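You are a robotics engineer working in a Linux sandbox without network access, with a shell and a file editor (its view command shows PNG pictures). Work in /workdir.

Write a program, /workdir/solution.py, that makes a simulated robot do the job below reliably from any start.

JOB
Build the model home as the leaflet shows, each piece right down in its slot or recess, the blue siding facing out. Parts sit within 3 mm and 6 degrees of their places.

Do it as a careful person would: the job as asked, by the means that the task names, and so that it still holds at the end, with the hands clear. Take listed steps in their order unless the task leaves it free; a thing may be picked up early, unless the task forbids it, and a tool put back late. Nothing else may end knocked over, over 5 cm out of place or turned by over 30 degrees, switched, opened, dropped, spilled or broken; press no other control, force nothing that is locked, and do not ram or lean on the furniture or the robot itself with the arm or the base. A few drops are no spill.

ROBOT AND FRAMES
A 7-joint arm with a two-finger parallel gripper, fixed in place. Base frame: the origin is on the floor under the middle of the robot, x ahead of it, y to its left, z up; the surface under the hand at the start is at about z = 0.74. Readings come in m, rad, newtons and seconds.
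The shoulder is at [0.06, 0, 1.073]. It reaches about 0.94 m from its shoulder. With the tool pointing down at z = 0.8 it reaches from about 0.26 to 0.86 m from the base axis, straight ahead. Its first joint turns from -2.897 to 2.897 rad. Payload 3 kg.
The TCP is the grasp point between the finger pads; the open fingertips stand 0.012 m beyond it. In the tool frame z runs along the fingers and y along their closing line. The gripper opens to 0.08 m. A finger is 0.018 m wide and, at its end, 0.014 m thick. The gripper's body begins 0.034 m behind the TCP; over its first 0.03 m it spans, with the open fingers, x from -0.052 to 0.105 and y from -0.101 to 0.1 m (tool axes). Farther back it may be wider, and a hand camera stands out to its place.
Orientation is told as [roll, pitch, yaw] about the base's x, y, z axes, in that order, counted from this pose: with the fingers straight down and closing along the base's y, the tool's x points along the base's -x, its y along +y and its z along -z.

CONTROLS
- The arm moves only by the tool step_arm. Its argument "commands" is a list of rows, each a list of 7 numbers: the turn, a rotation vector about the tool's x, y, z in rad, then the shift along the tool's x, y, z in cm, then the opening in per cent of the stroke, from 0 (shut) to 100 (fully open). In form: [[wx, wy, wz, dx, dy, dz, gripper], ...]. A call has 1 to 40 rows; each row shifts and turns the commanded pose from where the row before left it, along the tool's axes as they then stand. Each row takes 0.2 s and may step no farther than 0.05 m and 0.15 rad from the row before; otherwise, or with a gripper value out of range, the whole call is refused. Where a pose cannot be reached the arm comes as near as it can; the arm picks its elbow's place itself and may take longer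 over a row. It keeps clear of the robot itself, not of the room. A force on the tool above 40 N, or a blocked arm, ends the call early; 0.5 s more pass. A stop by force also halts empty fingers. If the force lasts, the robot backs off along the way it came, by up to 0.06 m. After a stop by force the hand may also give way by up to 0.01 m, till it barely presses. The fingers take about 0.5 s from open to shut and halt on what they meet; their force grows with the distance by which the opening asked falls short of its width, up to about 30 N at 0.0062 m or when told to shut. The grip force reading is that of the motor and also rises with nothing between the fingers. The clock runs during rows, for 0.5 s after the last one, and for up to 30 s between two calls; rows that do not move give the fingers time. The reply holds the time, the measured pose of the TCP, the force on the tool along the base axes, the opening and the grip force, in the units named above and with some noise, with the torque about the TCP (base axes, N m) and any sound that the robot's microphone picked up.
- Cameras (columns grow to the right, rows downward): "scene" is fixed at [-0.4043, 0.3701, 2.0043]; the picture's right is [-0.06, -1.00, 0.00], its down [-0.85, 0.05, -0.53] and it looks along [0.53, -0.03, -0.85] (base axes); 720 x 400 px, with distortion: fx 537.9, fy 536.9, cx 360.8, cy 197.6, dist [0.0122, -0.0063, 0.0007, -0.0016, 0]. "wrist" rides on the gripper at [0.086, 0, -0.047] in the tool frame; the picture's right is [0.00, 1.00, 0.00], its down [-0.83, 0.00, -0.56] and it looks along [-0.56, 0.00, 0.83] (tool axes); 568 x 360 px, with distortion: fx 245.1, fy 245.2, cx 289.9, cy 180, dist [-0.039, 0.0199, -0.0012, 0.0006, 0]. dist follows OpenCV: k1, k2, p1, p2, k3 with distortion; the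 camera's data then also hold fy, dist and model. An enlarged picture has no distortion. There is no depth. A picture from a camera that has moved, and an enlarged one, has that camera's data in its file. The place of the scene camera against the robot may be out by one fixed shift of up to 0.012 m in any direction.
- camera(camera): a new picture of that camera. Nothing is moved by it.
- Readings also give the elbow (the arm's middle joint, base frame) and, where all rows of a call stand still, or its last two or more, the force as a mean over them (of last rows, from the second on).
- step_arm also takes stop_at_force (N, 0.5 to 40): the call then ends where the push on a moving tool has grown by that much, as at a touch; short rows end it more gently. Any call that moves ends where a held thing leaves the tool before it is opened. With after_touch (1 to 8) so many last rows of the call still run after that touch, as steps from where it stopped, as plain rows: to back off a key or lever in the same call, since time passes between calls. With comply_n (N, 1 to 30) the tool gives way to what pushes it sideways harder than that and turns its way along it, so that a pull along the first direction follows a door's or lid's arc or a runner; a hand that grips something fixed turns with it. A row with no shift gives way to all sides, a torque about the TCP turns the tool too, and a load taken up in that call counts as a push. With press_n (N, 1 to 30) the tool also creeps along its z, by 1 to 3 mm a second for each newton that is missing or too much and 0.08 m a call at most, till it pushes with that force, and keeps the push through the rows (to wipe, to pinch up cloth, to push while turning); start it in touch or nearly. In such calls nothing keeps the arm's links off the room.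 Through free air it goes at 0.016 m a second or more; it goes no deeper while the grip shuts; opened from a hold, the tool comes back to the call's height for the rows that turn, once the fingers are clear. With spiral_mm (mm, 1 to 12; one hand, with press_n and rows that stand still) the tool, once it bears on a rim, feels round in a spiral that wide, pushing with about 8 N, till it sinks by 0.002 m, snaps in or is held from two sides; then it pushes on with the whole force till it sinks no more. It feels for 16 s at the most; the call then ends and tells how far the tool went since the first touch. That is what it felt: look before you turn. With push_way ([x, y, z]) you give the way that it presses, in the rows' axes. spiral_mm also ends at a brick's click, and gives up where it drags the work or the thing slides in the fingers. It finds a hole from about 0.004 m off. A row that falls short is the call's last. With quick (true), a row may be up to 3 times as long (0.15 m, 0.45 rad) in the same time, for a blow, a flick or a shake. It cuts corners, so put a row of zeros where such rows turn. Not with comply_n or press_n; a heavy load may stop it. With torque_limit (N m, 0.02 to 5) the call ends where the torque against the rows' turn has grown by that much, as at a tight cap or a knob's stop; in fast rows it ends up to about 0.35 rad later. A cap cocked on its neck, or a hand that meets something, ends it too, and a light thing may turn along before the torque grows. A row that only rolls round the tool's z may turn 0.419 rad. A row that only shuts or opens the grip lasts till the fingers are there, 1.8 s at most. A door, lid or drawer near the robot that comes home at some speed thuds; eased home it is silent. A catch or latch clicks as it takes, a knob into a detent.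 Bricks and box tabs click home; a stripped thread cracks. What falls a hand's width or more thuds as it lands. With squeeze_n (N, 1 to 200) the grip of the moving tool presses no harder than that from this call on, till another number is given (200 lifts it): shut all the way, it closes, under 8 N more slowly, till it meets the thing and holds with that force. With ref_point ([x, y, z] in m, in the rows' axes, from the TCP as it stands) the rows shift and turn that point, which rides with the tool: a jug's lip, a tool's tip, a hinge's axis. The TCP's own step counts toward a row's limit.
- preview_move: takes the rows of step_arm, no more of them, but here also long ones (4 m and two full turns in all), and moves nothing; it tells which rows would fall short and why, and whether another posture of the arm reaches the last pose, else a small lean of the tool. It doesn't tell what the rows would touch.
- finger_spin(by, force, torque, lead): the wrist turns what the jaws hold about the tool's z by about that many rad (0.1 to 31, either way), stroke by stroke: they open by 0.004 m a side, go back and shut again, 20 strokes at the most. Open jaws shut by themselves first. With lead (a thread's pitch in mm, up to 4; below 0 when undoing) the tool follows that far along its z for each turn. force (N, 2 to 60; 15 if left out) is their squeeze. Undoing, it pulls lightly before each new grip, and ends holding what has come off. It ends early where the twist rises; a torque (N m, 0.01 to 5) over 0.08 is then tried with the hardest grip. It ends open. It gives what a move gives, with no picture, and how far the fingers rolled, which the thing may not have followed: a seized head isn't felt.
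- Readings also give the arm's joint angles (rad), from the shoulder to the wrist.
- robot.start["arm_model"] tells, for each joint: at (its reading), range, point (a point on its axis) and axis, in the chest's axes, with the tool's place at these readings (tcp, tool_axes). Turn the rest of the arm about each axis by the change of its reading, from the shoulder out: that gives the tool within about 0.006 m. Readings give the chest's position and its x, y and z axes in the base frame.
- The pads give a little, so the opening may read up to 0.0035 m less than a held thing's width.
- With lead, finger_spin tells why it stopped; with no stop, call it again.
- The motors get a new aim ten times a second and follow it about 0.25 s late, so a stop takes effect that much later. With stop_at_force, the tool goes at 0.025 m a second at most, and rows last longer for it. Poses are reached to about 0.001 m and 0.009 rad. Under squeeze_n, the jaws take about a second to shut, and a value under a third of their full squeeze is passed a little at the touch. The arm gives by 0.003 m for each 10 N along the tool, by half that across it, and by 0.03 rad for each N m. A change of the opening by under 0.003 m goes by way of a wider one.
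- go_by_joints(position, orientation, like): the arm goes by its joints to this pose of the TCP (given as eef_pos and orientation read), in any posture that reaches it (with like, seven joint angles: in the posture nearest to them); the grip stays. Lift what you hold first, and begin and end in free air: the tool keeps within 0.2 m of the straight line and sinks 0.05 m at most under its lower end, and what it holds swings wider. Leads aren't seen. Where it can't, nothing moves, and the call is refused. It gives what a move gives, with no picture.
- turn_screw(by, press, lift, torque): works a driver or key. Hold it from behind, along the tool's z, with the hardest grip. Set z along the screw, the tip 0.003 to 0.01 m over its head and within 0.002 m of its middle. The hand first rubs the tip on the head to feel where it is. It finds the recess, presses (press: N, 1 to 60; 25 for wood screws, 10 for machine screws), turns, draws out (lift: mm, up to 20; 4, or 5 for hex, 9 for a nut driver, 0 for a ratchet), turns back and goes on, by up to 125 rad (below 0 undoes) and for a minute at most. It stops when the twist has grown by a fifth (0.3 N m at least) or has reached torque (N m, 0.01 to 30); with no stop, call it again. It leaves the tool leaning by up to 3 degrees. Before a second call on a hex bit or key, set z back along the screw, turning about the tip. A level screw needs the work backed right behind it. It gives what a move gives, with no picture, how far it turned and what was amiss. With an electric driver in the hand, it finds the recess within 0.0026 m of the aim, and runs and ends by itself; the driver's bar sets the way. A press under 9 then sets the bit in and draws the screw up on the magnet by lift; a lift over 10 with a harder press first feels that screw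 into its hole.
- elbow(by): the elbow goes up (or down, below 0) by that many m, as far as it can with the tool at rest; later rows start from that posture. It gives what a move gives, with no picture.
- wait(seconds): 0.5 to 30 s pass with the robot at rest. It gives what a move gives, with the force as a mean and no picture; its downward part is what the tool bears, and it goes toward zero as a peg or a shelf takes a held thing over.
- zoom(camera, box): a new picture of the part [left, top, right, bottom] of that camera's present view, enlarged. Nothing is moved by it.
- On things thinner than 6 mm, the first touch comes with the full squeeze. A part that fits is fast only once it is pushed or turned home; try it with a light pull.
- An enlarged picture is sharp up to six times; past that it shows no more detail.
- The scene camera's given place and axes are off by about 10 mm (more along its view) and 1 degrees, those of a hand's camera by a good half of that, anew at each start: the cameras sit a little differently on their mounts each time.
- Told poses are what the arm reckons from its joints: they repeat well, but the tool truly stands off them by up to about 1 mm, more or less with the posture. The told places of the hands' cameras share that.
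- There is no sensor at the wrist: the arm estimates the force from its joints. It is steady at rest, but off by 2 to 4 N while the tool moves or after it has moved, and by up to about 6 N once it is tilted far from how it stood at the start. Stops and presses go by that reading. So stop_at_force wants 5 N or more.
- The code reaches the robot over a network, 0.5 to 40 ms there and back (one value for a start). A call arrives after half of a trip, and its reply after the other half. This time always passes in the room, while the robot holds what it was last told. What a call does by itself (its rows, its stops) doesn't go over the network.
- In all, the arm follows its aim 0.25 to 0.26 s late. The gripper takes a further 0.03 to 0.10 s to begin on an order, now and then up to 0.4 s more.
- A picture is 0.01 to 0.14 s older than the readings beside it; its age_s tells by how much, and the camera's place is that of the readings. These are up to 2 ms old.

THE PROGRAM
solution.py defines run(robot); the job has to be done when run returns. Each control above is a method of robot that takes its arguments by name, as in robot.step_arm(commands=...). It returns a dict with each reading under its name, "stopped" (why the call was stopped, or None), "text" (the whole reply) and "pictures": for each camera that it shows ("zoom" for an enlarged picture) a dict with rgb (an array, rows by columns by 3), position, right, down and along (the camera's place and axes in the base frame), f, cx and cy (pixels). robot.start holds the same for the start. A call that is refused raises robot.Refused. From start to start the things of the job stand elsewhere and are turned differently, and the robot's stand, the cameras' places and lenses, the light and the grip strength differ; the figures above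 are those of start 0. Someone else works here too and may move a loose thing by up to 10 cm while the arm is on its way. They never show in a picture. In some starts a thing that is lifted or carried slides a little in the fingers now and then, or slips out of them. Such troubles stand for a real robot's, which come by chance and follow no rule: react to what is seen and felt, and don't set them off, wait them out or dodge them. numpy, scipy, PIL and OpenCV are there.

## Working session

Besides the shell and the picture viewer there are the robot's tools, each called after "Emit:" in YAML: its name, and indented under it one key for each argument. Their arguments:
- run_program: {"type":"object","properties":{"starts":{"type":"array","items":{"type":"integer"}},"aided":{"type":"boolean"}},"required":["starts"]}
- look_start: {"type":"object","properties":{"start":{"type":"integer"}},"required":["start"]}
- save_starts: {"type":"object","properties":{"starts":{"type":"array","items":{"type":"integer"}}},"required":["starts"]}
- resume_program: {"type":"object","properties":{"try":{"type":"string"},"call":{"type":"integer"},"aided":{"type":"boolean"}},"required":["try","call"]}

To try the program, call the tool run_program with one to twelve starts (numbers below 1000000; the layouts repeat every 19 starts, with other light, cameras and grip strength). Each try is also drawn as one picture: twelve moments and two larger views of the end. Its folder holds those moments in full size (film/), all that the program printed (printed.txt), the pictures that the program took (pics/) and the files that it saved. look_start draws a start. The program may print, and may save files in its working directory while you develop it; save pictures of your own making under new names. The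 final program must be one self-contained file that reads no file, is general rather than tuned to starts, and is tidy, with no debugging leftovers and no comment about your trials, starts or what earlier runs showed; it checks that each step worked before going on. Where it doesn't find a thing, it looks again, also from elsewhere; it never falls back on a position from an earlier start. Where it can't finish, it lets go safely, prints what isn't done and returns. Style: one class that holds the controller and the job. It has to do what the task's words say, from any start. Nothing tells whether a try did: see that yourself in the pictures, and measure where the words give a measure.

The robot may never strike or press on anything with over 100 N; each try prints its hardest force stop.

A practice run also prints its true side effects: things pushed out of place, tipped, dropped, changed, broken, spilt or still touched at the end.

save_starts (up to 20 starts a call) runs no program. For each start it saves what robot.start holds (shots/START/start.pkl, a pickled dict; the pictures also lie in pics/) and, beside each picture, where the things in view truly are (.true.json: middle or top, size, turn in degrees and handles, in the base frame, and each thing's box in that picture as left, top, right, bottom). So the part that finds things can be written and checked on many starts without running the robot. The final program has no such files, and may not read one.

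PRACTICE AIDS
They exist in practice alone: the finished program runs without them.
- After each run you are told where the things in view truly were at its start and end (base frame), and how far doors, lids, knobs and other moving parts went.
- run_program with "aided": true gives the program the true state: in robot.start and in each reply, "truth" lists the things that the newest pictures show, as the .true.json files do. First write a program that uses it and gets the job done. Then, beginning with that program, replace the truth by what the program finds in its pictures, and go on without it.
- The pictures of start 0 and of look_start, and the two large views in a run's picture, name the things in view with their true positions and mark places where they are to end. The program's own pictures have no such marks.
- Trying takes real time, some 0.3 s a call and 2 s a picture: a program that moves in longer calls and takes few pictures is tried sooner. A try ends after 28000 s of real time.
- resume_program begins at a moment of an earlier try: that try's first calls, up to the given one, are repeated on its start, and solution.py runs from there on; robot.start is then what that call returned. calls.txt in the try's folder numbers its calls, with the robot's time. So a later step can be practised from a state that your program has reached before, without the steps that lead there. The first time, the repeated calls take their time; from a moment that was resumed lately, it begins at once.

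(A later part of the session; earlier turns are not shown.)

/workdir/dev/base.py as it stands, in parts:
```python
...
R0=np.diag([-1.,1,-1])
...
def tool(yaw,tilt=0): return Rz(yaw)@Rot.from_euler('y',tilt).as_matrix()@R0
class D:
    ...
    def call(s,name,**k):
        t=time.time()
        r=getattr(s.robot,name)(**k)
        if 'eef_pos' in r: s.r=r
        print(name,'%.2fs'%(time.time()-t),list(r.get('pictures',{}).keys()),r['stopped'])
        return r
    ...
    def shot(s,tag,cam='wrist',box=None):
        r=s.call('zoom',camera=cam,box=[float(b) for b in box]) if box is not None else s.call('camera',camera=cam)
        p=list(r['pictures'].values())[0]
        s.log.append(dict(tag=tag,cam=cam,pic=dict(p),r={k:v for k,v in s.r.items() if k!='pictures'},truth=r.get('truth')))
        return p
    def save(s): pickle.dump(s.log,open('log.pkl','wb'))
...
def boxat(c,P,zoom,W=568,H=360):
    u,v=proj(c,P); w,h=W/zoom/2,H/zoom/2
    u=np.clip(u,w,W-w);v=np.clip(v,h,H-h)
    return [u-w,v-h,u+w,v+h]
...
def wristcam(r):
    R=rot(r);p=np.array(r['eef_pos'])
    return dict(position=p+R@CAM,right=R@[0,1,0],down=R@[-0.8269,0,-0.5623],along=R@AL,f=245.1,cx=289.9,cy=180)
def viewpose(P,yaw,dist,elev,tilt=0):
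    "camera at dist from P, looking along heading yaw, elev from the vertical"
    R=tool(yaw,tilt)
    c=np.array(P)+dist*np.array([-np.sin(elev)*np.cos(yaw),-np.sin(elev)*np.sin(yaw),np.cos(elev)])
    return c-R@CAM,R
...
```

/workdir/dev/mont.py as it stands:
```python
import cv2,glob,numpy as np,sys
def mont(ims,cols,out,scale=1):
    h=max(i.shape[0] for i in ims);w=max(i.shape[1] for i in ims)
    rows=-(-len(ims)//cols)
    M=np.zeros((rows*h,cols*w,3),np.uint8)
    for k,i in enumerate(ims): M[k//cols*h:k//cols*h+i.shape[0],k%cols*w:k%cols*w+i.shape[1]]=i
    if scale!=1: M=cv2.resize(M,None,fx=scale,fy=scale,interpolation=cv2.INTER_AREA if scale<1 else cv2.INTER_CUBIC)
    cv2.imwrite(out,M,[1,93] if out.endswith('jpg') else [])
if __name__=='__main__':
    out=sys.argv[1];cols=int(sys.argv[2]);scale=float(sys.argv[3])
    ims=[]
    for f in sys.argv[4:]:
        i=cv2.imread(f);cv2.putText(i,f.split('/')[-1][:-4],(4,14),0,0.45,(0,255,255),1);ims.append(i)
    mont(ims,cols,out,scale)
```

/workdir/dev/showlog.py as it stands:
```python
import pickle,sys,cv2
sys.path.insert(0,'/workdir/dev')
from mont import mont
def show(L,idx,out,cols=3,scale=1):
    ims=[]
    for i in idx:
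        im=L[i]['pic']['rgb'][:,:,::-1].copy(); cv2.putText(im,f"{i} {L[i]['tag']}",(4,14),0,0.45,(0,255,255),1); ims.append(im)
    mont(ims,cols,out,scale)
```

Emit:
run_program:
  starts: [8]
  aided: true

```text
start 8: the program ran to its end; ended at 113 s after 62 calls; force stops 0; side effects: none; picture: runs/008_start8/film.png
truly, at the start (base frame, m): model plot middle [0.333, 0.351, 0.754], turned 133.0 degrees; model door wall middle [0.215, 0.546, 0.78], turned 51.0 degrees; model window wall middle [0.182, 0.573, 0.78], turned 51.0 degrees; model end wall middle [0.07, 0.567, 0.78], turned 51.0 degrees; model end wall middle [0.164, 0.684, 0.78], turned 51.0 degrees; model partition middle [0.102, 0.541, 0.78], turned 51.0 degrees; model partition middle [0.196, 0.657, 0.78], turned 51.0 degrees; model kitchen counter middle [0.419, 0.074, 0.756], turned -13.0 degrees; model sofa middle [0.586, 0.172, 0.752], turned 139.0 degrees; model bathtub middle [0.238, 0.25, 0.749], turned 151.0 degrees; model bed middle [0.502, 0.159, 0.753], turned -74.0 degrees; model porch middle [0.563, -0.076, 0.758], turned -39.0 degrees; model steps middle [0.602, 0.32, 0.748], turned 38.0 degrees; model tree middle [0.638, 0.027, 0.769], turned -138.0 degrees; model tree middle [0.564, 0.009, 0.769], turned -31.0 degrees; model roof middle [0.683, 0.248, 0.763], turned 60.0 degrees
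truly, at the end (base frame, m): model plot middle [0.333, 0.351, 0.754], turned 133.0 degrees; model door wall middle [0.215, 0.546, 0.78], turned 51.0 degrees; model window wall middle [0.182, 0.573, 0.78], turned 51.0 degrees; model end wall middle [0.07, 0.568, 0.78], turned 51.0 degrees; model end wall middle [0.164, 0.684, 0.78], turned 51.0 degrees; model partition middle [0.102, 0.541, 0.78], turned 51.0 degrees; model partition middle [0.196, 0.657, 0.78], turned 51.0 degrees; model kitchen counter middle [0.419, 0.074, 0.756], turned -13.0 degrees; model sofa middle [0.586, 0.172, 0.752], turned 139.0 degrees; model bathtub middle [0.238, 0.25, 0.749], turned 151.0 degrees; model bed middle [0.502, 0.159, 0.753], turned -74.0 degrees; model porch middle [0.563, -0.076, 0.758], turned -39.0 degrees; model steps middle [0.603, 0.322, 0.748], turned 38.0 degrees; model tree middle [0.638, 0.027, 0.769], turned -138.0 degrees; model tree middle [0.564, 0.009, 0.769], turned -31.0 degrees; model roof middle [0.684, 0.248, 0.763], turned 60.0 degrees
-0.4, 1.3, -0.6] 84.9
step_arm 1.70s [] None
  err [ 0.2  0.4 -0.5] [ 0.001   0.002  -0.0022] [0.534, 0.422, -0.002, 1.897, 0.003, 0.826, -0.131] [0.0, 1.8, 0.6] 87.2
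step_arm 1.74s [] None
  err [ 1.5 -0.5  0.2] [ 0.0022  0.0006 -0.    ] [0.148, 0.33, -0.105, 2.107, 0.056, 0.707, -0.728] [-0.4, 1.7, 0.6] 89.5
step_arm 2.48s [] None
  err [-0.1  0.2 -0.5] [ 0.0028 -0.0001  0.002 ] [0.143, 0.607, -0.089, 2.08, 0.119, 0.459, -0.77] [-1.0, 0.8, 0.6] 91.6
step_arm 1.53s [] None
  err [-0.1  0.  -0.4] [-0.0065 -0.0032  0.002 ] [0.154, 0.607, -0.098, 2.082, 0.11, 0.456, -0.759] [-1.6, 0.5, 0.0] 92.9
0.0199
step_arm 3.70s [] None
  err [ 0.4 -0.1  0.1] [ 0.0028 -0.0001  0.002 ] [0.169, 0.168, -0.127, 2.046, 0.03, 0.929, -0.709] [-1.5, 1.5, 0.2] 95.8
step_arm 3.58s [] None
  err [ 0.4  0.5 -0.2] [ 0.002  0.003 -0.002] [0.197, -0.183, -0.091, 2.201, -0.016, 1.127, 0.117] [-0.4, 1.0, -0.7] 97.9
step_arm 2.78s [] None
  err [-0.2 -0.5  1.1] [-0.001 -0.003 -0.   ] [0.213, -0.106, 0.075, 2.138, -0.539, 1.316, 0.482] [-2.3, 3.0, 0.1] 99.8
zoom 1.03s ['zoom'] None
step_arm 2.96s [] None
  err [-0.5  0.6 -0.6] [-0.005  0.     0.   ] [0.286, 0.072, 0.178, 2.072, -0.942, 1.67, 0.719] [0.8, 4.8, -1.5] 101.7
zoom 1.34s ['zoom'] None
step_arm 3.77s [] None
  err [ 0.7 -0.7 -0.1] [ 0.006 -0.002 -0.002] [0.176, -0.185, -0.073, 2.204, -0.01, 1.121, 0.108] [-1.6, 2.5, -0.7] 104.2
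go_by_joints 2.58s [] None
time: 106.0
eef_pos: [0.6385, 0.0274, 1.0002]
orientation: [-0.003, 0.002, 0.735]
force: [-3.0, 1.4, -0.2]
torque: [0.0, -0.3, 0.02]
width: 0.0198
finger_force: 27.3
joint angles: [0.042, 0.168, 0.007, 2.046, -0.007, 0.929, -0.682]
elbow: [0.1941, 0.0062, 1.371]
chest position: [-0.0, 0.0, 1.0731]
chest axes: [[1.0, 0.0, 0.0], [0.0, 1.0, -0.0001], [0.0, 0.0001, 1.0]]
step_arm 2.39s [] None
  err [-0.4  0.7 -0.9] [ 0.0048 -0.0024  0.002 ] [0.031, 0.559, 0.014, 2.096, -0.005, 0.483, -0.686] [-1.5, 2.8, 0.8] 107.7
step_arm 4.10s [] stopped in row 8: the force on the tool changed by as much as was asked; the commanded pose now lies on the row's line, as far along as the tool got
  err [ 0.5 -0.2  1.7] [ 0.0011  0.0063 -0.007 ] [0.035, 0.607, 0.01, 2.073, -0.007, 0.466, -0.675] [-0.7, 1.4, 0.8] 110.2
step_arm 1.06s [] None
  err [-0.3  0.5 -0.2] [-0.0024 -0.0048  0.002 ] [0.042, 0.604, 0.005, 2.084, -0.016, 0.45, -0.675] [-1.1, 0.9, 0.7] 111.3
step_arm 1.10s [] None
  err [0.2 0.  0.3] [0.0043 0.0012 0.002 ] [0.024, 0.288, 0.021, 2.105, -0.003, 0.749, -0.686] [-0.1, 1.8, -0.5] 112.6
```

```bash
cd /workdir; python3 -c "
import sys;sys.path.insert(0,'dev')
from showlog import *
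L=pickle.load(open('runs/008_start8/log.pkl','rb'))
show(L,[0,1,2,3,4,5,6,9],'dev/a.jpg',2,1)
"
```

```text
(no output)
```

View /workdir/dev/a.jpg

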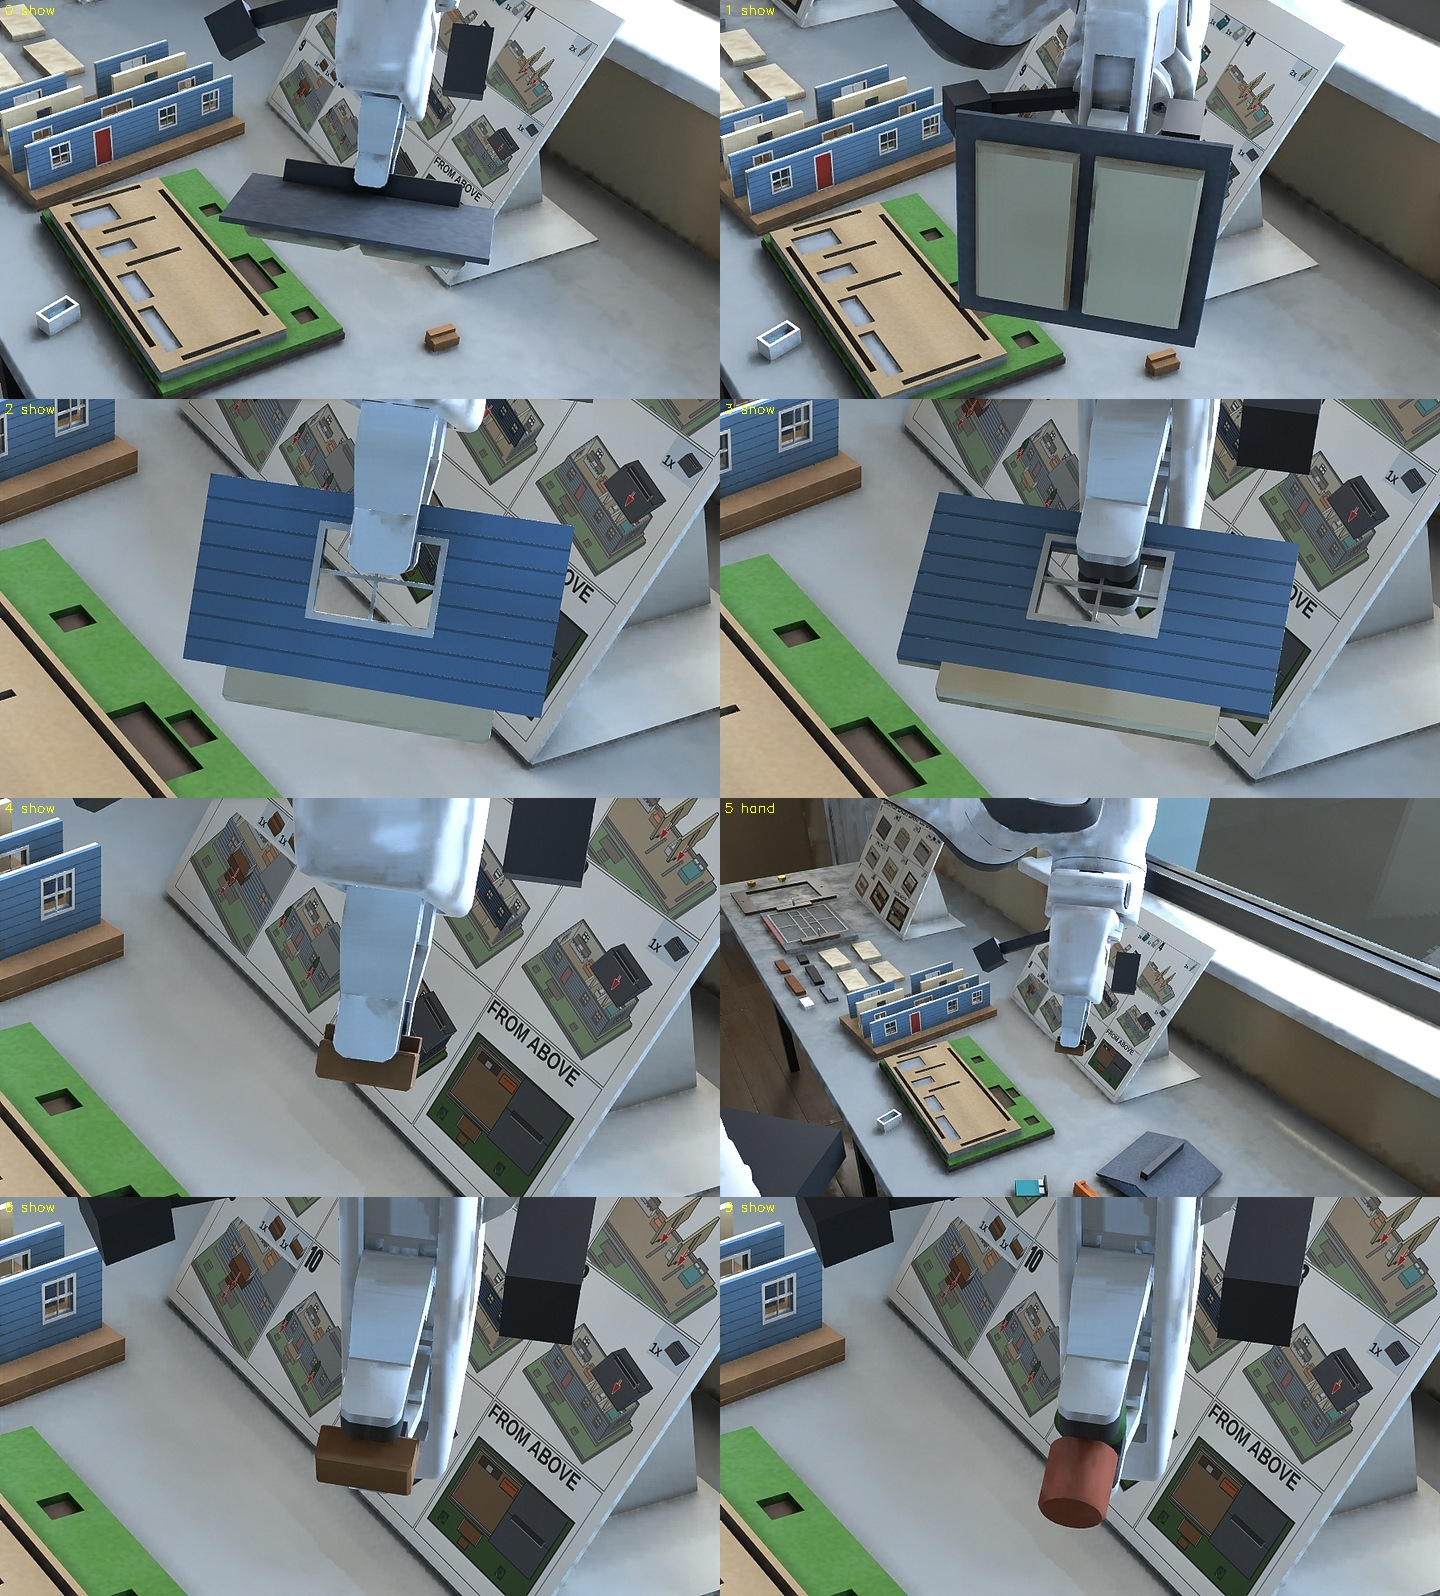

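```bash
cd /workdir; cat dev/base.py > solution.py; cat >> solution.py <<'EOF'
def run(robot):
    import builtins,io,contextlib
    with contextlib.redirect_stdout(io.StringIO()): collect(robot)
def collect(robot):
    d=D(robot)
    T=robot.start['truth']
    def jump(p,yaw,tilt=0):
        h=np.arctan2(p[1],p[0]-.06);q7=(h-yaw+3.9)%(2*np.pi)-3.9
        e=Rot.from_matrix(tool(yaw,tilt)@R0).as_euler('xyz')
        try: d.call('go_by_joints',position=[float(x) for x in p],orientation=[float(x) for x in e],like=[h,0,0,2.2,0,0.8,q7]);return True
        except robot.Refused as e: d.log.append(dict(tag='refused',text=str(e)));return False
    for h in np.radians([-40,-10,20,50,80]):
        jump(np.array([.06+.43*np.cos(h),.43*np.sin(h),1.2]),h,0.2)
        d.shot('survey',box=[142,0,426,180]);d.shot('survey',box=[142,140,426,320])
    pl=[t for t in T if t['name']=='model plot'][0]
    P=np.array(pl['centre']);h=np.arctan2(P[1],P[0]-.06)
    for dy,el,tilt in [(-1.5,.45,0),(0,.65,-.15),(0,.0,.5),(1.5,.45,0)]:
        p,R=viewpose(P,h+dy,0.27,el,tilt)
        if jump(p,h+dy,tilt): d.shot('plot',box=boxat(wristcam(d.r),P,1.5))
    W=[t for t in T if 'wall' in t['name'] or 'partition' in t['name']]
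    P=np.mean([t['centre'] for t in W],0);h=np.arctan2(P[1],P[0]-.06);wy=np.radians(W[0]['yaw']);wy=h+(wy-h+np.pi/2)%np.pi-np.pi/2
    for yaw in (wy,wy+np.pi/2):
        p,R=viewpose(P,yaw,0.27,.4)
        if jump(p,yaw): d.shot('rack',box=boxat(wristcam(d.r),P,1.4))
    rng=np.random.default_rng(int(1e4*abs(robot.start['eef_pos'][0])))
    S=[t for t in T if t not in W and t is not pl and t['name'].startswith('model')]
    for t in sorted(S,key=lambda t:-np.arctan2(t['centre'][1],t['centre'][0])):
        P=np.array(t['centre']);h=np.arctan2(P[1],P[0]-.06);yaw=h+rng.uniform(-1.2,1.2)
        p,R=viewpose(P,yaw,0.24,0.45)
        if jump(p,yaw): d.shot(t['name'],box=boxat(wristcam(d.r),P,2 if 'roof' in t['name'] else 3.5))
    d.log.insert(0,dict(tag='start',truth=T,arm=robot.start['arm_model']))
    d.save()
EOF
```

```text
(no output)
```

Emit:
run_program:
  starts: [19,20,22,24,25,27,28,32,33,34,35,37]
  aided: true

```text
start 19: the program ran to its end; ended at 49 s after 45 calls; force stops 0; side effects: none; picture: runs/009_start19/film.png
truly, at the start (base frame, m): model plot middle [0.399, 0.366, 0.754], turned 143.0 degrees; model door wall middle [0.2, 0.527, 0.78], turned 44.0 degrees; model window wall middle [0.171, 0.557, 0.78], turned 44.0 degrees; model end wall middle [0.059, 0.566, 0.78], turned 44.0 degrees; model end wall middle [0.167, 0.67, 0.78], turned 44.0 degrees; model partition middle [0.088, 0.536, 0.78], turned 44.0 degrees; model partition middle [0.197, 0.64, 0.78], turned 44.0 degrees; model kitchen counter middle [0.534, 0.021, 0.756], turned 136.0 degrees; model sofa middle [0.728, 0.085, 0.752], turned 101.0 degrees; model bathtub middle [0.385, 0.14, 0.749], turned -25.0 degrees; model bed middle [0.558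, 0.123, 0.753], turned 102.0 degrees; model porch middle [0.614, 0.188, 0.758], turned 54.0 degrees; model steps middle [0.628, -0.111, 0.748], turned 169.0 degrees; model tree middle [0.466, 0.126, 0.769], turned 95.0 degrees; model roof middle [0.771, 0.251, 0.763], turned -97.0 degrees; model leaflet middle [0.543, 0.576, 0.873], turned -43.0 degrees
truly, at the end (base frame, m): model plot middle [0.399, 0.366, 0.754], turned 143.0 degrees; model door wall middle [0.2, 0.527, 0.78], turned 44.0 degrees; model window wall middle [0.171, 0.557, 0.78], turned 44.0 degrees; model end wall middle [0.059, 0.566, 0.78], turned 44.0 degrees; model end wall middle [0.167, 0.67, 0.78], turned 44.0 degrees; model partition middle [0.088, 0.536, 0.78], turned 44.0 degrees; model partition middle [0.197, 0.64, 0.78], turned 44.0 degrees; model sofa middle [0.728, 0.085, 0.752], turned 101.0 degrees; model bathtub middle [0.385, 0.14, 0.749], turned -25.0 degrees; model bed middle [0.558, 0.123, 0.753], turned 102.0 degrees; model porch middle [0.614, 0.188, 0.758], turned 54.0 degrees; model steps middle [0.628, -0.111, 0.748], turned 169.0 degrees; model tree middle [0.201, 0.25, 0.769], turned 25.0 degrees; model tree middle [0.466, 0.126, 0.769], turned 95.0 degrees; model roof middle [0.771, 0.251, 0.763], turned -97.0 degrees; countertop sample middle [0.739, -0.095, 0.748], turned -51.0 degrees

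start 20: the program ran to its end; ended at 53 s after 45 calls; force stops 0; side effects: none; picture: runs/009_start20/film.png
truly, at the start (base frame, m): model plot middle [0.407, 0.48, 0.754], turned -43.0 degrees; model door wall middle [0.247, 0.675, 0.78], turned 48.0 degrees; model window wall middle [0.216, 0.703, 0.78], turned 48.0 degrees; model end wall middle [0.103, 0.704, 0.78], turned 48.0 degrees; model end wall middle [0.204, 0.815, 0.78], turned 48.0 degrees; model partition middle [0.134, 0.676, 0.78], turned 48.0 degrees; model partition middle [0.235, 0.787, 0.78], turned 48.0 degrees; model kitchen counter middle [0.493, 0.214, 0.756], turned 8.0 degrees; model sofa middle [0.572, 0.338, 0.752], turned -39.0 degrees; model bathtub middle [0.541, 0.188, 0.749], turned 137.0 degrees; model bed middle [0.718, 0.166, 0.753], turned -140.0 degrees; model porch middle [0.59, 0.15, 0.758], turned -114.0 degrees; model steps middle [0.691, 0.359, 0.748], turned 51.0 degrees; model tree middle [0.479, 0.664, 0.769], turned -65.0 degrees; model tree middle [0.513, 0.573, 0.769], turned -151.0 degrees; model roof middle [0.816, 0.295, 0.763], turned 27.0 degrees
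truly, at the end (base frame, m): model plot middle [0.407, 0.48, 0.754], turned -43.0 degrees; model door wall middle [0.247, 0.675, 0.78], turned 48.0 degrees; model window wall middle [0.216, 0.703, 0.78], turned 48.0 degrees; model end wall middle [0.103, 0.704, 0.78], turned 48.0 degrees; model end wall middle [0.204, 0.815, 0.78], turned 48.0 degrees; model partition middle [0.134, 0.676, 0.78], turned 48.0 degrees; model partition middle [0.235, 0.787, 0.78], turned 48.0 degrees; model kitchen counter middle [0.493, 0.214, 0.756], turned 8.0 degrees; model sofa middle [0.572, 0.338, 0.752], turned -39.0 degrees; model bed middle [0.718, 0.166, 0.753], turned -140.0 degrees; model porch middle [0.59, 0.15, 0.758], turned -114.0 degrees; model steps middle [0.691, 0.359, 0.748], turned 51.0 degrees; model tree middle [0.479, 0.664, 0.769], turned -65.0 degrees; model tree middle [0.513, 0.573, 0.769], turned -151.0 degrees; model roof middle [0.816, 0.295, 0.763], turned 27.0 degrees; countertop sample middle [0.774, 0.081, 0.748], turned -51.0 degrees

start 22: the program ran to its end; ended at 50 s after 45 calls; force stops 0; side effects: none; picture: runs/009_start22/film.png
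truly, at the start (base frame, m): model plot middle [0.451, 0.337, 0.754], turned -44.0 degrees; model door wall middle [0.3, 0.512, 0.78], turned 38.0 degrees; model window wall middle [0.274, 0.545, 0.78], turned 38.0 degrees; model end wall middle [0.163, 0.566, 0.78], turned 38.0 degrees; model end wall middle [0.282, 0.658, 0.78], turned 38.0 degrees; model partition middle [0.308, 0.624, 0.78], turned 38.0 degrees; model kitchen counter middle [0.706, 0.009, 0.756], turned 143.0 degrees; model sofa middle [0.597, -0.031, 0.752], turned -90.0 degrees; model bathtub middle [0.26, 0.29, 0.749], turned -98.0 degrees; model bed middle [0.674, -0.165, 0.753], turned 39.0 degrees; model porch middle [0.589, 0.416, 0.758], turned -15.0 degrees; model steps middle [0.451, 0.127, 0.748], turned -107.0 degrees; model tree middle [0.772, -0.019, 0.769], turned -122.0 degrees; model tree middle [0.511, 0.008, 0.769], turned -20.0 degrees; model roof middle [0.755, 0.187, 0.763], turned -89.0 degrees; wall holder middle [0.261, 0.562, 0.748], turned -52.0 degrees
truly, at the end (base frame, m): model plot middle [0.451, 0.337, 0.754], turned -44.0 degrees; model door wall middle [0.3, 0.512, 0.78], turned 38.0 degrees; model window wall middle [0.274, 0.545, 0.78], turned 38.0 degrees; model end wall middle [0.163, 0.566, 0.78], turned 38.0 degrees; model end wall middle [0.282, 0.658, 0.78], turned 38.0 degrees; model partition middle [0.189, 0.533, 0.78], turned 38.0 degrees; model partition middle [0.308, 0.624, 0.78], turned 38.0 degrees; model kitchen counter middle [0.706, 0.009, 0.756], turned 143.0 degrees; model sofa middle [0.597, -0.031, 0.752], turned -90.0 degrees; model bathtub middle [0.26, 0.29, 0.749], turned -98.0 degrees; model bed middle [0.674, -0.165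, 0.753], turned 39.0 degrees; model porch middle [0.589, 0.416, 0.758], turned -15.0 degrees; model steps middle [0.451, 0.127, 0.748], turned -107.0 degrees; model tree middle [0.772, -0.019, 0.769], turned -122.0 degrees; model tree middle [0.511, 0.008, 0.769], turned -20.0 degrees; model roof middle [0.755, 0.187, 0.763], turned -89.0 degrees

start 24: the program ran to its end; ended at 47 s after 44 calls; force stops 0; side effects: none; picture: runs/009_start24/film.png
truly, at the start (base frame, m): model plot middle [0.41, 0.528, 0.754], turned -141.0 degrees; model door wall middle [0.223, 0.646, 0.78], turned 32.0 degrees; model window wall middle [0.201, 0.682, 0.78], turned 32.0 degrees; model end wall middle [0.092, 0.713, 0.78], turned 32.0 degrees; model end wall middle [0.219, 0.793, 0.78], turned 32.0 degrees; model partition middle [0.115, 0.677, 0.78], turned 32.0 degrees; model partition middle [0.242, 0.757, 0.78], turned 32.0 degrees; model kitchen counter middle [0.555, 0.383, 0.756], turned 29.0 degrees; model sofa middle [0.464, 0.265, 0.752], turned 43.0 degrees; model bathtub middle [0.591, 0.156, 0.749], turned 64.0 degrees; model bed middle [0.522, 0.308, 0.753], turned -145.0 degrees; model porch middle [0.723, 0.498, 0.758], turned -78.0 degrees; model steps middle [0.458, 0.344, 0.748], turned 161.0 degrees; model tree middle [0.644, 0.251, 0.769], turned 57.0 degrees; model tree middle [0.644, 0.484, 0.769], turned -163.0 degrees; model roof middle [0.775, 0.329, 0.763], turned -24.0 degrees
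truly, at the end (base frame, m): model plot middle [0.41, 0.528, 0.754], turned -141.0 degrees; model door wall middle [0.223, 0.646, 0.78], turned 32.0 degrees; model window wall middle [0.201, 0.682, 0.78], turned 32.0 degrees; model end wall middle [0.092, 0.713, 0.78], turned 32.0 degrees; model end wall middle [0.219, 0.793, 0.78], turned 32.0 degrees; model partition middle [0.115, 0.677, 0.78], turned 32.0 degrees; model partition middle [0.242, 0.757, 0.78], turned 32.0 degrees; model kitchen counter middle [0.555, 0.383, 0.756], turned 29.0 degrees; model sofa middle [0.464, 0.265, 0.752], turned 43.0 degrees; model bathtub middle [0.591, 0.156, 0.749], turned 64.0 degrees; model bed middle [0.522, 0.308, 0.753], turned -145.0 degrees; model porch middle [0.723, 0.498, 0.758], turned -78.0 degrees; model steps middle [0.458, 0.344, 0.748], turned 161.0 degrees; model tree middle [0.644, 0.251, 0.769], turned 57.0 degrees; model tree middle [0.644, 0.484, 0.769], turned -163.0 degrees; model roof middle [0.775, 0.329, 0.763], turned -24.0 degrees

start 25: the program ran to its end; ended at 44 s after 44 calls; force stops 0; side effects: none; picture: runs/009_start25/film.png
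truly, at the start (base frame, m): model plot middle [0.443, 0.475, 0.754], turned -45.0 degrees; model door wall middle [0.279, 0.625, 0.78], turned 49.0 degrees; model window wall middle [0.247, 0.653, 0.78], turned 49.0 degrees; model end wall middle [0.135, 0.652, 0.78], turned 49.0 degrees; model end wall middle [0.234, 0.765, 0.78], turned 49.0 degrees; model partition middle [0.166, 0.624, 0.78], turned 49.0 degrees; model partition middle [0.266, 0.737, 0.78], turned 49.0 degrees; model kitchen counter middle [0.255, 0.453, 0.756], turned 98.0 degrees; model sofa middle [0.71, 0.203, 0.752], turned -172.0 degrees; model bathtub middle [0.71, 0.395, 0.749], turned 87.0 degrees; model bed middle [0.644, 0.027, 0.753], turned 107.0 degrees; model porch middle [0.416, 0.298, 0.758], turned 145.0 degrees; model steps middle [0.645, 0.251, 0.748], turned -73.0 degrees; model tree middle [0.587, 0.258, 0.769], turned -69.0 degrees; model tree middle [0.449, 0.235, 0.769], turned 141.0 degrees; model roof middle [0.885, 0.252, 0.763], turned -166.0 degrees
truly, at the end (base frame, m): model plot middle [0.443, 0.475, 0.754], turned -45.0 degrees; model door wall middle [0.279, 0.625, 0.78], turned 49.0 degrees; model window wall middle [0.247, 0.653, 0.78], turned 49.0 degrees; model end wall middle [0.135, 0.652, 0.78], turned 49.0 degrees; model end wall middle [0.234, 0.765, 0.78], turned 49.0 degrees; model partition middle [0.166, 0.624, 0.78], turned 49.0 degrees; model partition middle [0.266, 0.737, 0.78], turned 49.0 degrees; model kitchen counter middle [0.255, 0.453, 0.756], turned 98.0 degrees; model sofa middle [0.71, 0.203, 0.752], turned -172.0 degrees; model bathtub middle [0.71, 0.395, 0.749], turned 87.0 degrees; model bed middle [0.644, 0.027,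 0.753], turned 107.0 degrees; model porch middle [0.416, 0.298, 0.758], turned 145.0 degrees; model steps middle [0.645, 0.251, 0.748], turned -73.0 degrees; model tree middle [0.587, 0.258, 0.769], turned -69.0 degrees; model tree middle [0.449, 0.235, 0.769], turned 141.0 degrees; model roof middle [0.885, 0.252, 0.763], turned -166.0 degrees

start 27: the program ran to its end; ended at 46 s after 45 calls; force stops 0; side effects: none; picture: runs/009_start27/film.png
truly, at the start (base frame, m): model plot middle [0.333, 0.351, 0.754], turned 133.0 degrees; model door wall middle [0.215, 0.546, 0.78], turned 51.0 degrees; model window wall middle [0.182, 0.573, 0.78], turned 51.0 degrees; model end wall middle [0.07, 0.567, 0.78], turned 51.0 degrees; model end wall middle [0.164, 0.684, 0.78], turned 51.0 degrees; model partition middle [0.102, 0.541, 0.78], turned 51.0 degrees; model partition middle [0.196, 0.657, 0.78], turned 51.0 degrees; model kitchen counter middle [0.419, 0.074, 0.756], turned -13.0 degrees; model sofa middle [0.586, 0.172, 0.752], turned 139.0 degrees; model bathtub middle [0.238, 0.25, 0.749], turned 151.0 degrees; model bed middle [0.502, 0.159, 0.753], turned -74.0 degrees; model porch middle [0.563, -0.076, 0.758], turned -39.0 degrees; model steps middle [0.602, 0.32, 0.748], turned 38.0 degrees; model tree middle [0.638, 0.027, 0.769], turned -138.0 degrees; model tree middle [0.564, 0.009, 0.769], turned -31.0 degrees; model roof middle [0.683, 0.248, 0.763], turned 60.0 degrees
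truly, at the end (base frame, m): model plot middle [0.333, 0.351, 0.754], turned 133.0 degrees; model door wall middle [0.215, 0.546, 0.78], turned 51.0 degrees; model window wall middle [0.182, 0.573, 0.78], turned 51.0 degrees; model end wall middle [0.07, 0.567, 0.78], turned 51.0 degrees; model end wall middle [0.164, 0.684, 0.78], turned 51.0 degrees; model partition middle [0.102, 0.541, 0.78], turned 51.0 degrees; model partition middle [0.196, 0.657, 0.78], turned 51.0 degrees; model kitchen counter middle [0.419, 0.074, 0.756], turned -13.0 degrees; model sofa middle [0.586, 0.172, 0.752], turned 139.0 degrees; model bathtub middle [0.238, 0.25, 0.749], turned 151.0 degrees; model bed middle [0.502, 0.159, 0.753], turned -74.0 degrees; model porch middle [0.563, -0.076, 0.758], turned -39.0 degrees; model steps middle [0.602, 0.32, 0.748], turned 38.0 degrees; model tree middle [0.638, 0.027, 0.769], turned -138.0 degrees; model tree middle [0.564, 0.009, 0.769], turned -31.0 degrees; model roof middle [0.683, 0.248, 0.763], turned 60.0 degrees

start 28: the program ran to its end; ended at 53 s after 44 calls; force stops 0; side effects: none; picture: runs/009_start28/film.png
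truly, at the start (base frame, m): model plot middle [0.477, 0.421, 0.754], turned -45.0 degrees; model door wall middle [0.332, 0.586, 0.78], turned 45.0 degrees; model window wall middle [0.302, 0.615, 0.78], turned 45.0 degrees; model end wall middle [0.19, 0.621, 0.78], turned 45.0 degrees; model end wall middle [0.296, 0.728, 0.78], turned 45.0 degrees; model partition middle [0.22, 0.592, 0.78], turned 45.0 degrees; model partition middle [0.325, 0.698, 0.78], turned 45.0 degrees; model kitchen counter middle [0.597, 0.533, 0.756], turned -148.0 degrees; model sofa middle [0.354, 0.348, 0.752], turned -41.0 degrees; model bathtub middle [0.465, 0.224, 0.749], turned -95.0 degrees; model bed middle [0.515, 0.174, 0.753], turned 67.0 degrees; model porch middle [0.771, 0.425, 0.758], turned -68.0 degrees; model steps middle [0.711, 0.098, 0.748], turned -39.0 degrees; model tree middle [0.4, 0.306, 0.769], turned 58.0 degrees; model tree middle [0.743, 0.357, 0.769], turned -31.0 degrees; model roof middle [0.775, 0.217, 0.763], turned -118.0 degrees
truly, at the end (base frame, m): model plot middle [0.477, 0.421, 0.754], turned -45.0 degrees; model door wall middle [0.332, 0.586, 0.78], turned 45.0 degrees; model window wall middle [0.302, 0.615, 0.78], turned 45.0 degrees; model end wall middle [0.19, 0.621, 0.78], turned 45.0 degrees; model end wall middle [0.296, 0.728, 0.78], turned 45.0 degrees; model partition middle [0.22, 0.592, 0.78], turned 45.0 degrees; model partition middle [0.325, 0.698, 0.78], turned 45.0 degrees; model kitchen counter middle [0.597, 0.533, 0.756], turned -148.0 degrees; model sofa middle [0.354, 0.348, 0.752], turned -41.0 degrees; model bathtub middle [0.465, 0.224, 0.749], turned -95.0 degrees; model bed middle [0.515, 0.174,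 0.753], turned 67.0 degrees; model porch middle [0.771, 0.425, 0.758], turned -68.0 degrees; model steps middle [0.711, 0.098, 0.748], turned -39.0 degrees; model tree middle [0.743, 0.357, 0.769], turned -31.0 degrees; model roof middle [0.775, 0.217, 0.763], turned -118.0 degrees; countertop sample middle [0.845, 0.011, 0.748], turned -51.0 degrees

start 32: the program ran to its end; ended at 51 s after 45 calls; force stops 0; side effects: none; picture: runs/009_start32/film.png
truly, at the start (base frame, m): model plot middle [0.401, 0.416, 0.754], turned 45.0 degrees; model door wall middle [0.247, 0.544, 0.78], turned 44.0 degrees; model window wall middle [0.218, 0.574, 0.78], turned 44.0 degrees; model end wall middle [0.106, 0.583, 0.78], turned 44.0 degrees; model end wall middle [0.214, 0.687, 0.78], turned 44.0 degrees; model partition middle [0.135, 0.553, 0.78], turned 44.0 degrees; model partition middle [0.243, 0.656, 0.78], turned 44.0 degrees; model kitchen counter middle [0.706, -0.013, 0.756], turned -59.0 degrees; model sofa middle [0.514, 0.139, 0.752], turned 140.0 degrees; model bathtub middle [0.634, -0.036, 0.749], turned 75.0 degrees; model bed middle [0.529, 0.206, 0.753], turned 116.0 degrees; model porch middle [0.668, 0.329, 0.758], turned -99.0 degrees; model steps middle [0.596, 0.307, 0.748], turned 119.0 degrees; model tree middle [0.699, 0.124, 0.769], turned 143.0 degrees; model tree middle [0.625, 0.449, 0.769], turned 88.0 degrees; model roof middle [0.82, 0.225, 0.763], turned -108.0 degrees
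truly, at the end (base frame, m): model plot middle [0.401, 0.416, 0.754], turned 45.0 degrees; model door wall middle [0.247, 0.544, 0.78], turned 44.0 degrees; model window wall middle [0.218, 0.574, 0.78], turned 44.0 degrees; model end wall middle [0.106, 0.583, 0.78], turned 44.0 degrees; model end wall middle [0.214, 0.687, 0.78], turned 44.0 degrees; model partition middle [0.135, 0.553, 0.78], turned 44.0 degrees; model partition middle [0.243, 0.656, 0.78], turned 44.0 degrees; model kitchen counter middle [0.706, -0.013, 0.756], turned -59.0 degrees; model sofa middle [0.514, 0.139, 0.752], turned 140.0 degrees; model bathtub middle [0.634, -0.036, 0.749], turned 75.0 degrees; model bed middle [0.529, 0.206, 0.753], turned 116.0 degrees; model porch middle [0.668, 0.329, 0.758], turned -99.0 degrees; model steps middle [0.596, 0.307, 0.748], turned 119.0 degrees; model tree middle [0.699, 0.124, 0.769], turned 143.0 degrees; model tree middle [0.625, 0.449, 0.769], turned 88.0 degrees; model roof middle [0.82, 0.225, 0.763], turned -108.0 degrees

start 33: the program ran to its end; ended at 48 s after 44 calls; force stops 0; side effects: none; picture: runs/009_start33/film.png
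truly, at the start (base frame, m): model plot middle [0.474, 0.342, 0.754], turned 133.0 degrees; model door wall middle [0.338, 0.527, 0.78], turned 36.0 degrees; model window wall middle [0.314, 0.561, 0.78], turned 36.0 degrees; model end wall middle [0.204, 0.585, 0.78], turned 36.0 degrees; model end wall middle [0.326, 0.673, 0.78], turned 36.0 degrees; model partition middle [0.228, 0.551, 0.78], turned 36.0 degrees; model partition middle [0.35, 0.639, 0.78], turned 36.0 degrees; model kitchen counter middle [0.823, 0.079, 0.756], turned -159.0 degrees; model sofa middle [0.599, 0.032, 0.752], turned 28.0 degrees; model bathtub middle [0.422, 0.174, 0.749], turned 125.0 degrees; model bed middle [0.708, 0.249, 0.753], turned -42.0 degrees; model porch middle [0.695, 0.057, 0.758], turned -124.0 degrees; model steps middle [0.77, -0.075, 0.748], turned -52.0 degrees; model tree middle [0.472, 0.12, 0.769], turned 32.0 degrees; model tree middle [0.668, 0.33, 0.769], turned -46.0 degrees; model roof middle [0.913, 0.224, 0.763], turned -133.0 degrees
truly, at the end (base frame, m): model plot middle [0.474, 0.342, 0.754], turned 133.0 degrees; model door wall middle [0.338, 0.527, 0.78], turned 36.0 degrees; model window wall middle [0.314, 0.561, 0.78], turned 36.0 degrees; model end wall middle [0.204, 0.585, 0.78], turned 36.0 degrees; model end wall middle [0.326, 0.673, 0.78], turned 36.0 degrees; model partition middle [0.228, 0.551, 0.78], turned 36.0 degrees; model partition middle [0.35, 0.639, 0.78], turned 36.0 degrees; model kitchen counter middle [0.823, 0.079, 0.756], turned -159.0 degrees; model sofa middle [0.599, 0.032, 0.752], turned 28.0 degrees; model bathtub middle [0.422, 0.174, 0.749], turned 125.0 degrees; model bed middle [0.708, 0.249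, 0.753], turned -42.0 degrees; model porch middle [0.695, 0.057, 0.758], turned -124.0 degrees; model steps middle [0.77, -0.075, 0.748], turned -52.0 degrees; model tree middle [0.472, 0.12, 0.769], turned 32.0 degrees; model tree middle [0.668, 0.33, 0.769], turned -46.0 degrees; model roof middle [0.913, 0.224, 0.763], turned -133.0 degrees

start 34: the program ran to its end; ended at 43 s after 44 calls; force stops 0; side effects: none; picture: runs/009_start34/film.png
truly, at the start (base frame, m): model plot middle [0.63, -0.042, 0.754], turned -93.0 degrees; model door wall middle [0.608, 0.187, 0.78], turned -10.0 degrees; model window wall middle [0.615, 0.228, 0.78], turned -10.0 degrees; model end wall middle [0.555, 0.324, 0.78], turned -10.0 degrees; model end wall middle [0.703, 0.299, 0.78], turned -10.0 degrees; model partition middle [0.548, 0.282, 0.78], turned -10.0 degrees; model partition middle [0.696, 0.257, 0.78], turned -10.0 degrees; model kitchen counter middle [0.611, -0.393, 0.756], turned -156.0 degrees; model sofa middle [0.478, -0.179, 0.752], turned -165.0 degrees; model bathtub middle [0.518, -0.433, 0.749], turned -173.0 degrees; model bed middle [0.528, -0.362, 0.753], turned 49.0 degrees; model porch middle [0.529, -0.279, 0.758], turned -174.0 degrees; model steps middle [0.698, -0.267, 0.748], turned -177.0 degrees; model tree middle [0.773, -0.027, 0.769], turned -31.0 degrees; model tree middle [0.77, -0.147, 0.769], turned 19.0 degrees; model roof middle [0.81, -0.387, 0.763], turned 159.0 degrees
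truly, at the end (base frame, m): model plot middle [0.63, -0.042, 0.754], turned -93.0 degrees; model door wall middle [0.608, 0.187, 0.78], turned -10.0 degrees; model window wall middle [0.615, 0.228, 0.78], turned -10.0 degrees; model end wall middle [0.555, 0.324, 0.78], turned -10.0 degrees; model end wall middle [0.703, 0.299, 0.78], turned -10.0 degrees; model partition middle [0.548, 0.282, 0.78], turned -10.0 degrees; model partition middle [0.696, 0.257, 0.78], turned -10.0 degrees; model kitchen counter middle [0.611, -0.393, 0.756], turned -156.0 degrees; model sofa middle [0.478, -0.179, 0.752], turned -165.0 degrees; model bathtub middle [0.518, -0.433, 0.749], turned -173.0 degrees; model bed middle [0.528, -0.362, 0.753], turned 49.0 degrees; model porch middle [0.529, -0.279, 0.758], turned -174.0 degrees; model steps middle [0.698, -0.267, 0.748], turned -177.0 degrees; model tree middle [0.773, -0.027, 0.769], turned -31.0 degrees; model tree middle [0.77, -0.147, 0.769], turned 19.0 degrees; model roof middle [0.81, -0.387, 0.763], turned 159.0 degrees

start 35: the program ran to its end; ended at 46 s after 45 calls; force stops 0; side effects: none; picture: runs/009_start35/film.png
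truly, at the start (base frame, m): model plot middle [0.353, 0.449, 0.754], turned -132.0 degrees; model door wall middle [0.176, 0.599, 0.78], turned 48.0 degrees; model window wall middle [0.145, 0.628, 0.78], turned 48.0 degrees; model end wall middle [0.032, 0.629, 0.78], turned 48.0 degrees; model end wall middle [0.133, 0.74, 0.78], turned 48.0 degrees; model partition middle [0.063, 0.601, 0.78], turned 48.0 degrees; model partition middle [0.164, 0.711, 0.78], turned 48.0 degrees; model kitchen counter middle [0.547, 0.129, 0.756], turned -82.0 degrees; model sofa middle [0.614, 0.224, 0.752], turned 54.0 degrees; model bathtub middle [0.608, 0.392, 0.749], turned 98.0 degrees; model bed middle [0.518, 0.066, 0.753], turned -131.0 degrees; model porch middle [0.468, 0.33, 0.758], turned 164.0 degrees; model steps middle [0.359, 0.184, 0.748], turned 131.0 degrees; model tree middle [0.403, 0.276, 0.769], turned 154.0 degrees; model tree middle [0.479, 0.166, 0.769], turned -121.0 degrees; model roof middle [0.775, 0.255, 0.763], turned 49.0 degrees
truly, at the end (base frame, m): model plot middle [0.353, 0.449, 0.754], turned -132.0 degrees; model door wall middle [0.176, 0.599, 0.78], turned 48.0 degrees; model window wall middle [0.145, 0.628, 0.78], turned 48.0 degrees; model end wall middle [0.032, 0.629, 0.78], turned 48.0 degrees; model end wall middle [0.133, 0.74, 0.78], turned 48.0 degrees; model partition middle [0.063, 0.601, 0.78], turned 48.0 degrees; model partition middle [0.164, 0.711, 0.78], turned 48.0 degrees; model kitchen counter middle [0.547, 0.129, 0.756], turned -82.0 degrees; model sofa middle [0.614, 0.224, 0.752], turned 54.0 degrees; model bathtub middle [0.608, 0.392, 0.749], turned 98.0 degrees; model bed middle [0.518, 0.066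, 0.753], turned -131.0 degrees; model porch middle [0.468, 0.33, 0.758], turned 164.0 degrees; model tree middle [0.403, 0.276, 0.769], turned 154.0 degrees; model tree middle [0.479, 0.166, 0.769], turned -121.0 degrees; model roof middle [0.775, 0.255, 0.763], turned 49.0 degrees; countertop sample middle [0.704, 0.011, 0.748], turned -51.0 degrees

start 37: the program ran to its end; ended at 48 s after 44 calls; force stops 0; side effects: none; picture: runs/009_start37/film.png
truly, at the start (base frame, m): model plot middle [0.677, -0.064, 0.754], turned -90.0 degrees; model door wall middle [0.649, 0.141, 0.78], turned -1.0 degrees; model window wall middle [0.65, 0.183, 0.78], turned -1.0 degrees; model end wall middle [0.577, 0.268, 0.78], turned -1.0 degrees; model end wall middle [0.727, 0.265, 0.78], turned -1.0 degrees; model partition middle [0.576, 0.226, 0.78], turned -1.0 degrees; model partition middle [0.726, 0.223, 0.78], turned -1.0 degrees; model kitchen counter middle [0.526, -0.225, 0.756], turned 51.0 degrees; model sofa middle [0.528, -0.071, 0.752], turned -108.0 degrees; model bathtub middle [0.604, -0.342, 0.749], turned -5.0 degrees; model bed middle [0.579, -0.499, 0.753], turned -168.0 degrees; model porch middle [0.495, -0.359, 0.758], turned -171.0 degrees; model steps middle [0.555, -0.442, 0.748], turned -21.0 degrees; model tree middle [0.733, -0.409, 0.769], turned -179.0 degrees; model tree middle [0.649, -0.273, 0.769], turned 2.0 degrees; model roof middle [0.836, -0.41, 0.763], turned -2.0 degrees
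truly, at the end (base frame, m): model plot middle [0.677, -0.064, 0.754], turned -90.0 degrees; model door wall middle [0.649, 0.141, 0.78], turned -1.0 degrees; model window wall middle [0.65, 0.183, 0.78], turned -1.0 degrees; model end wall middle [0.577, 0.268, 0.78], turned -1.0 degrees; model end wall middle [0.727, 0.265, 0.78], turned -1.0 degrees; model partition middle [0.576, 0.226, 0.78], turned -1.0 degrees; model partition middle [0.726, 0.223, 0.78], turned -1.0 degrees; model kitchen counter middle [0.526, -0.225, 0.756], turned 51.0 degrees; model sofa middle [0.528, -0.071, 0.752], turned -108.0 degrees; model bathtub middle [0.604, -0.342, 0.749], turned -5.0 degrees; model bed middle [0.579, -0.499, 0.753], turned -168.0 degrees; model porch middle [0.495, -0.359, 0.758], turned -171.0 degrees; model steps middle [0.555, -0.442, 0.748], turned -21.0 degrees; model tree middle [0.733, -0.409, 0.769], turned -179.0 degrees; model tree middle [0.649, -0.273, 0.769], turned 2.0 degrees; model roof middle [0.836, -0.41, 0.763], turned -2.0 degrees
```

```bash
ls /workdir/runs
```

```text
002_start1
003_start12
004_start8
005_start12
006_start12
007_start8
008_start8
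009_start19
009_start20
009_start22
009_start24
009_start25
009_start27
009_start28
009_start32
009_start33
009_start34
009_start35
009_start37
```

```bash
cd /workdir; python3 -c "
import sys,glob;sys.path.insert(0,'dev')
from showlog import *
for f in sorted(glob.glob('runs/009_*/log.pkl')):
    L=pickle.load(open(f,'rb'))
    print(f,len(L),[l['text'][:150] for l in L if l['tag']=='refused'])
L=pickle.load(open('runs/009_start20/log.pkl','rb'))
show(L,range(1,17),'dev/a.jpg',4,0.8)
print([t for t in pickle.load(open('runs/009_start19/log.pkl','rb'))[0]['truth'] if 'leaflet' in t['name']])
print([t for t in pickle.load(open('runs/009_start22/log.pkl','rb'))[0]['truth'] if 'holder' in t['name']])
"
```

```text
runs/009_start19/log.pkl 26 []
runs/009_start20/log.pkl 26 []
runs/009_start22/log.pkl 26 []
runs/009_start24/log.pkl 26 ['it found no way there; nothing moved']
runs/009_start25/log.pkl 26 ['it found no way there; nothing moved']
runs/009_start27/log.pkl 26 []
runs/009_start28/log.pkl 26 ['it found no way there; nothing moved']
runs/009_start32/log.pkl 26 []
runs/009_start33/log.pkl 26 ['it found no way there; nothing moved']
runs/009_start34/log.pkl 26 ['it found no way there; nothing moved']
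runs/009_start35/log.pkl 26 []
runs/009_start37/log.pkl 26 ['it found no way there; nothing moved']
[{'name': 'model leaflet', 'centre': [0.543, 0.576, 0.873], 'size': [0.42, 0.193, 0.265], 'yaw': -43.0, 'tilt': 0, 'foot_top_z': [0.74, 1.005]}]
[{'name': 'wall holder', 'centre': [0.261, 0.562, 0.748], 'size': [0.17, 0.29, 0.017], 'yaw': -52.0, 'tilt': 0, 'foot_top_z': [0.74, 0.757]}]
```

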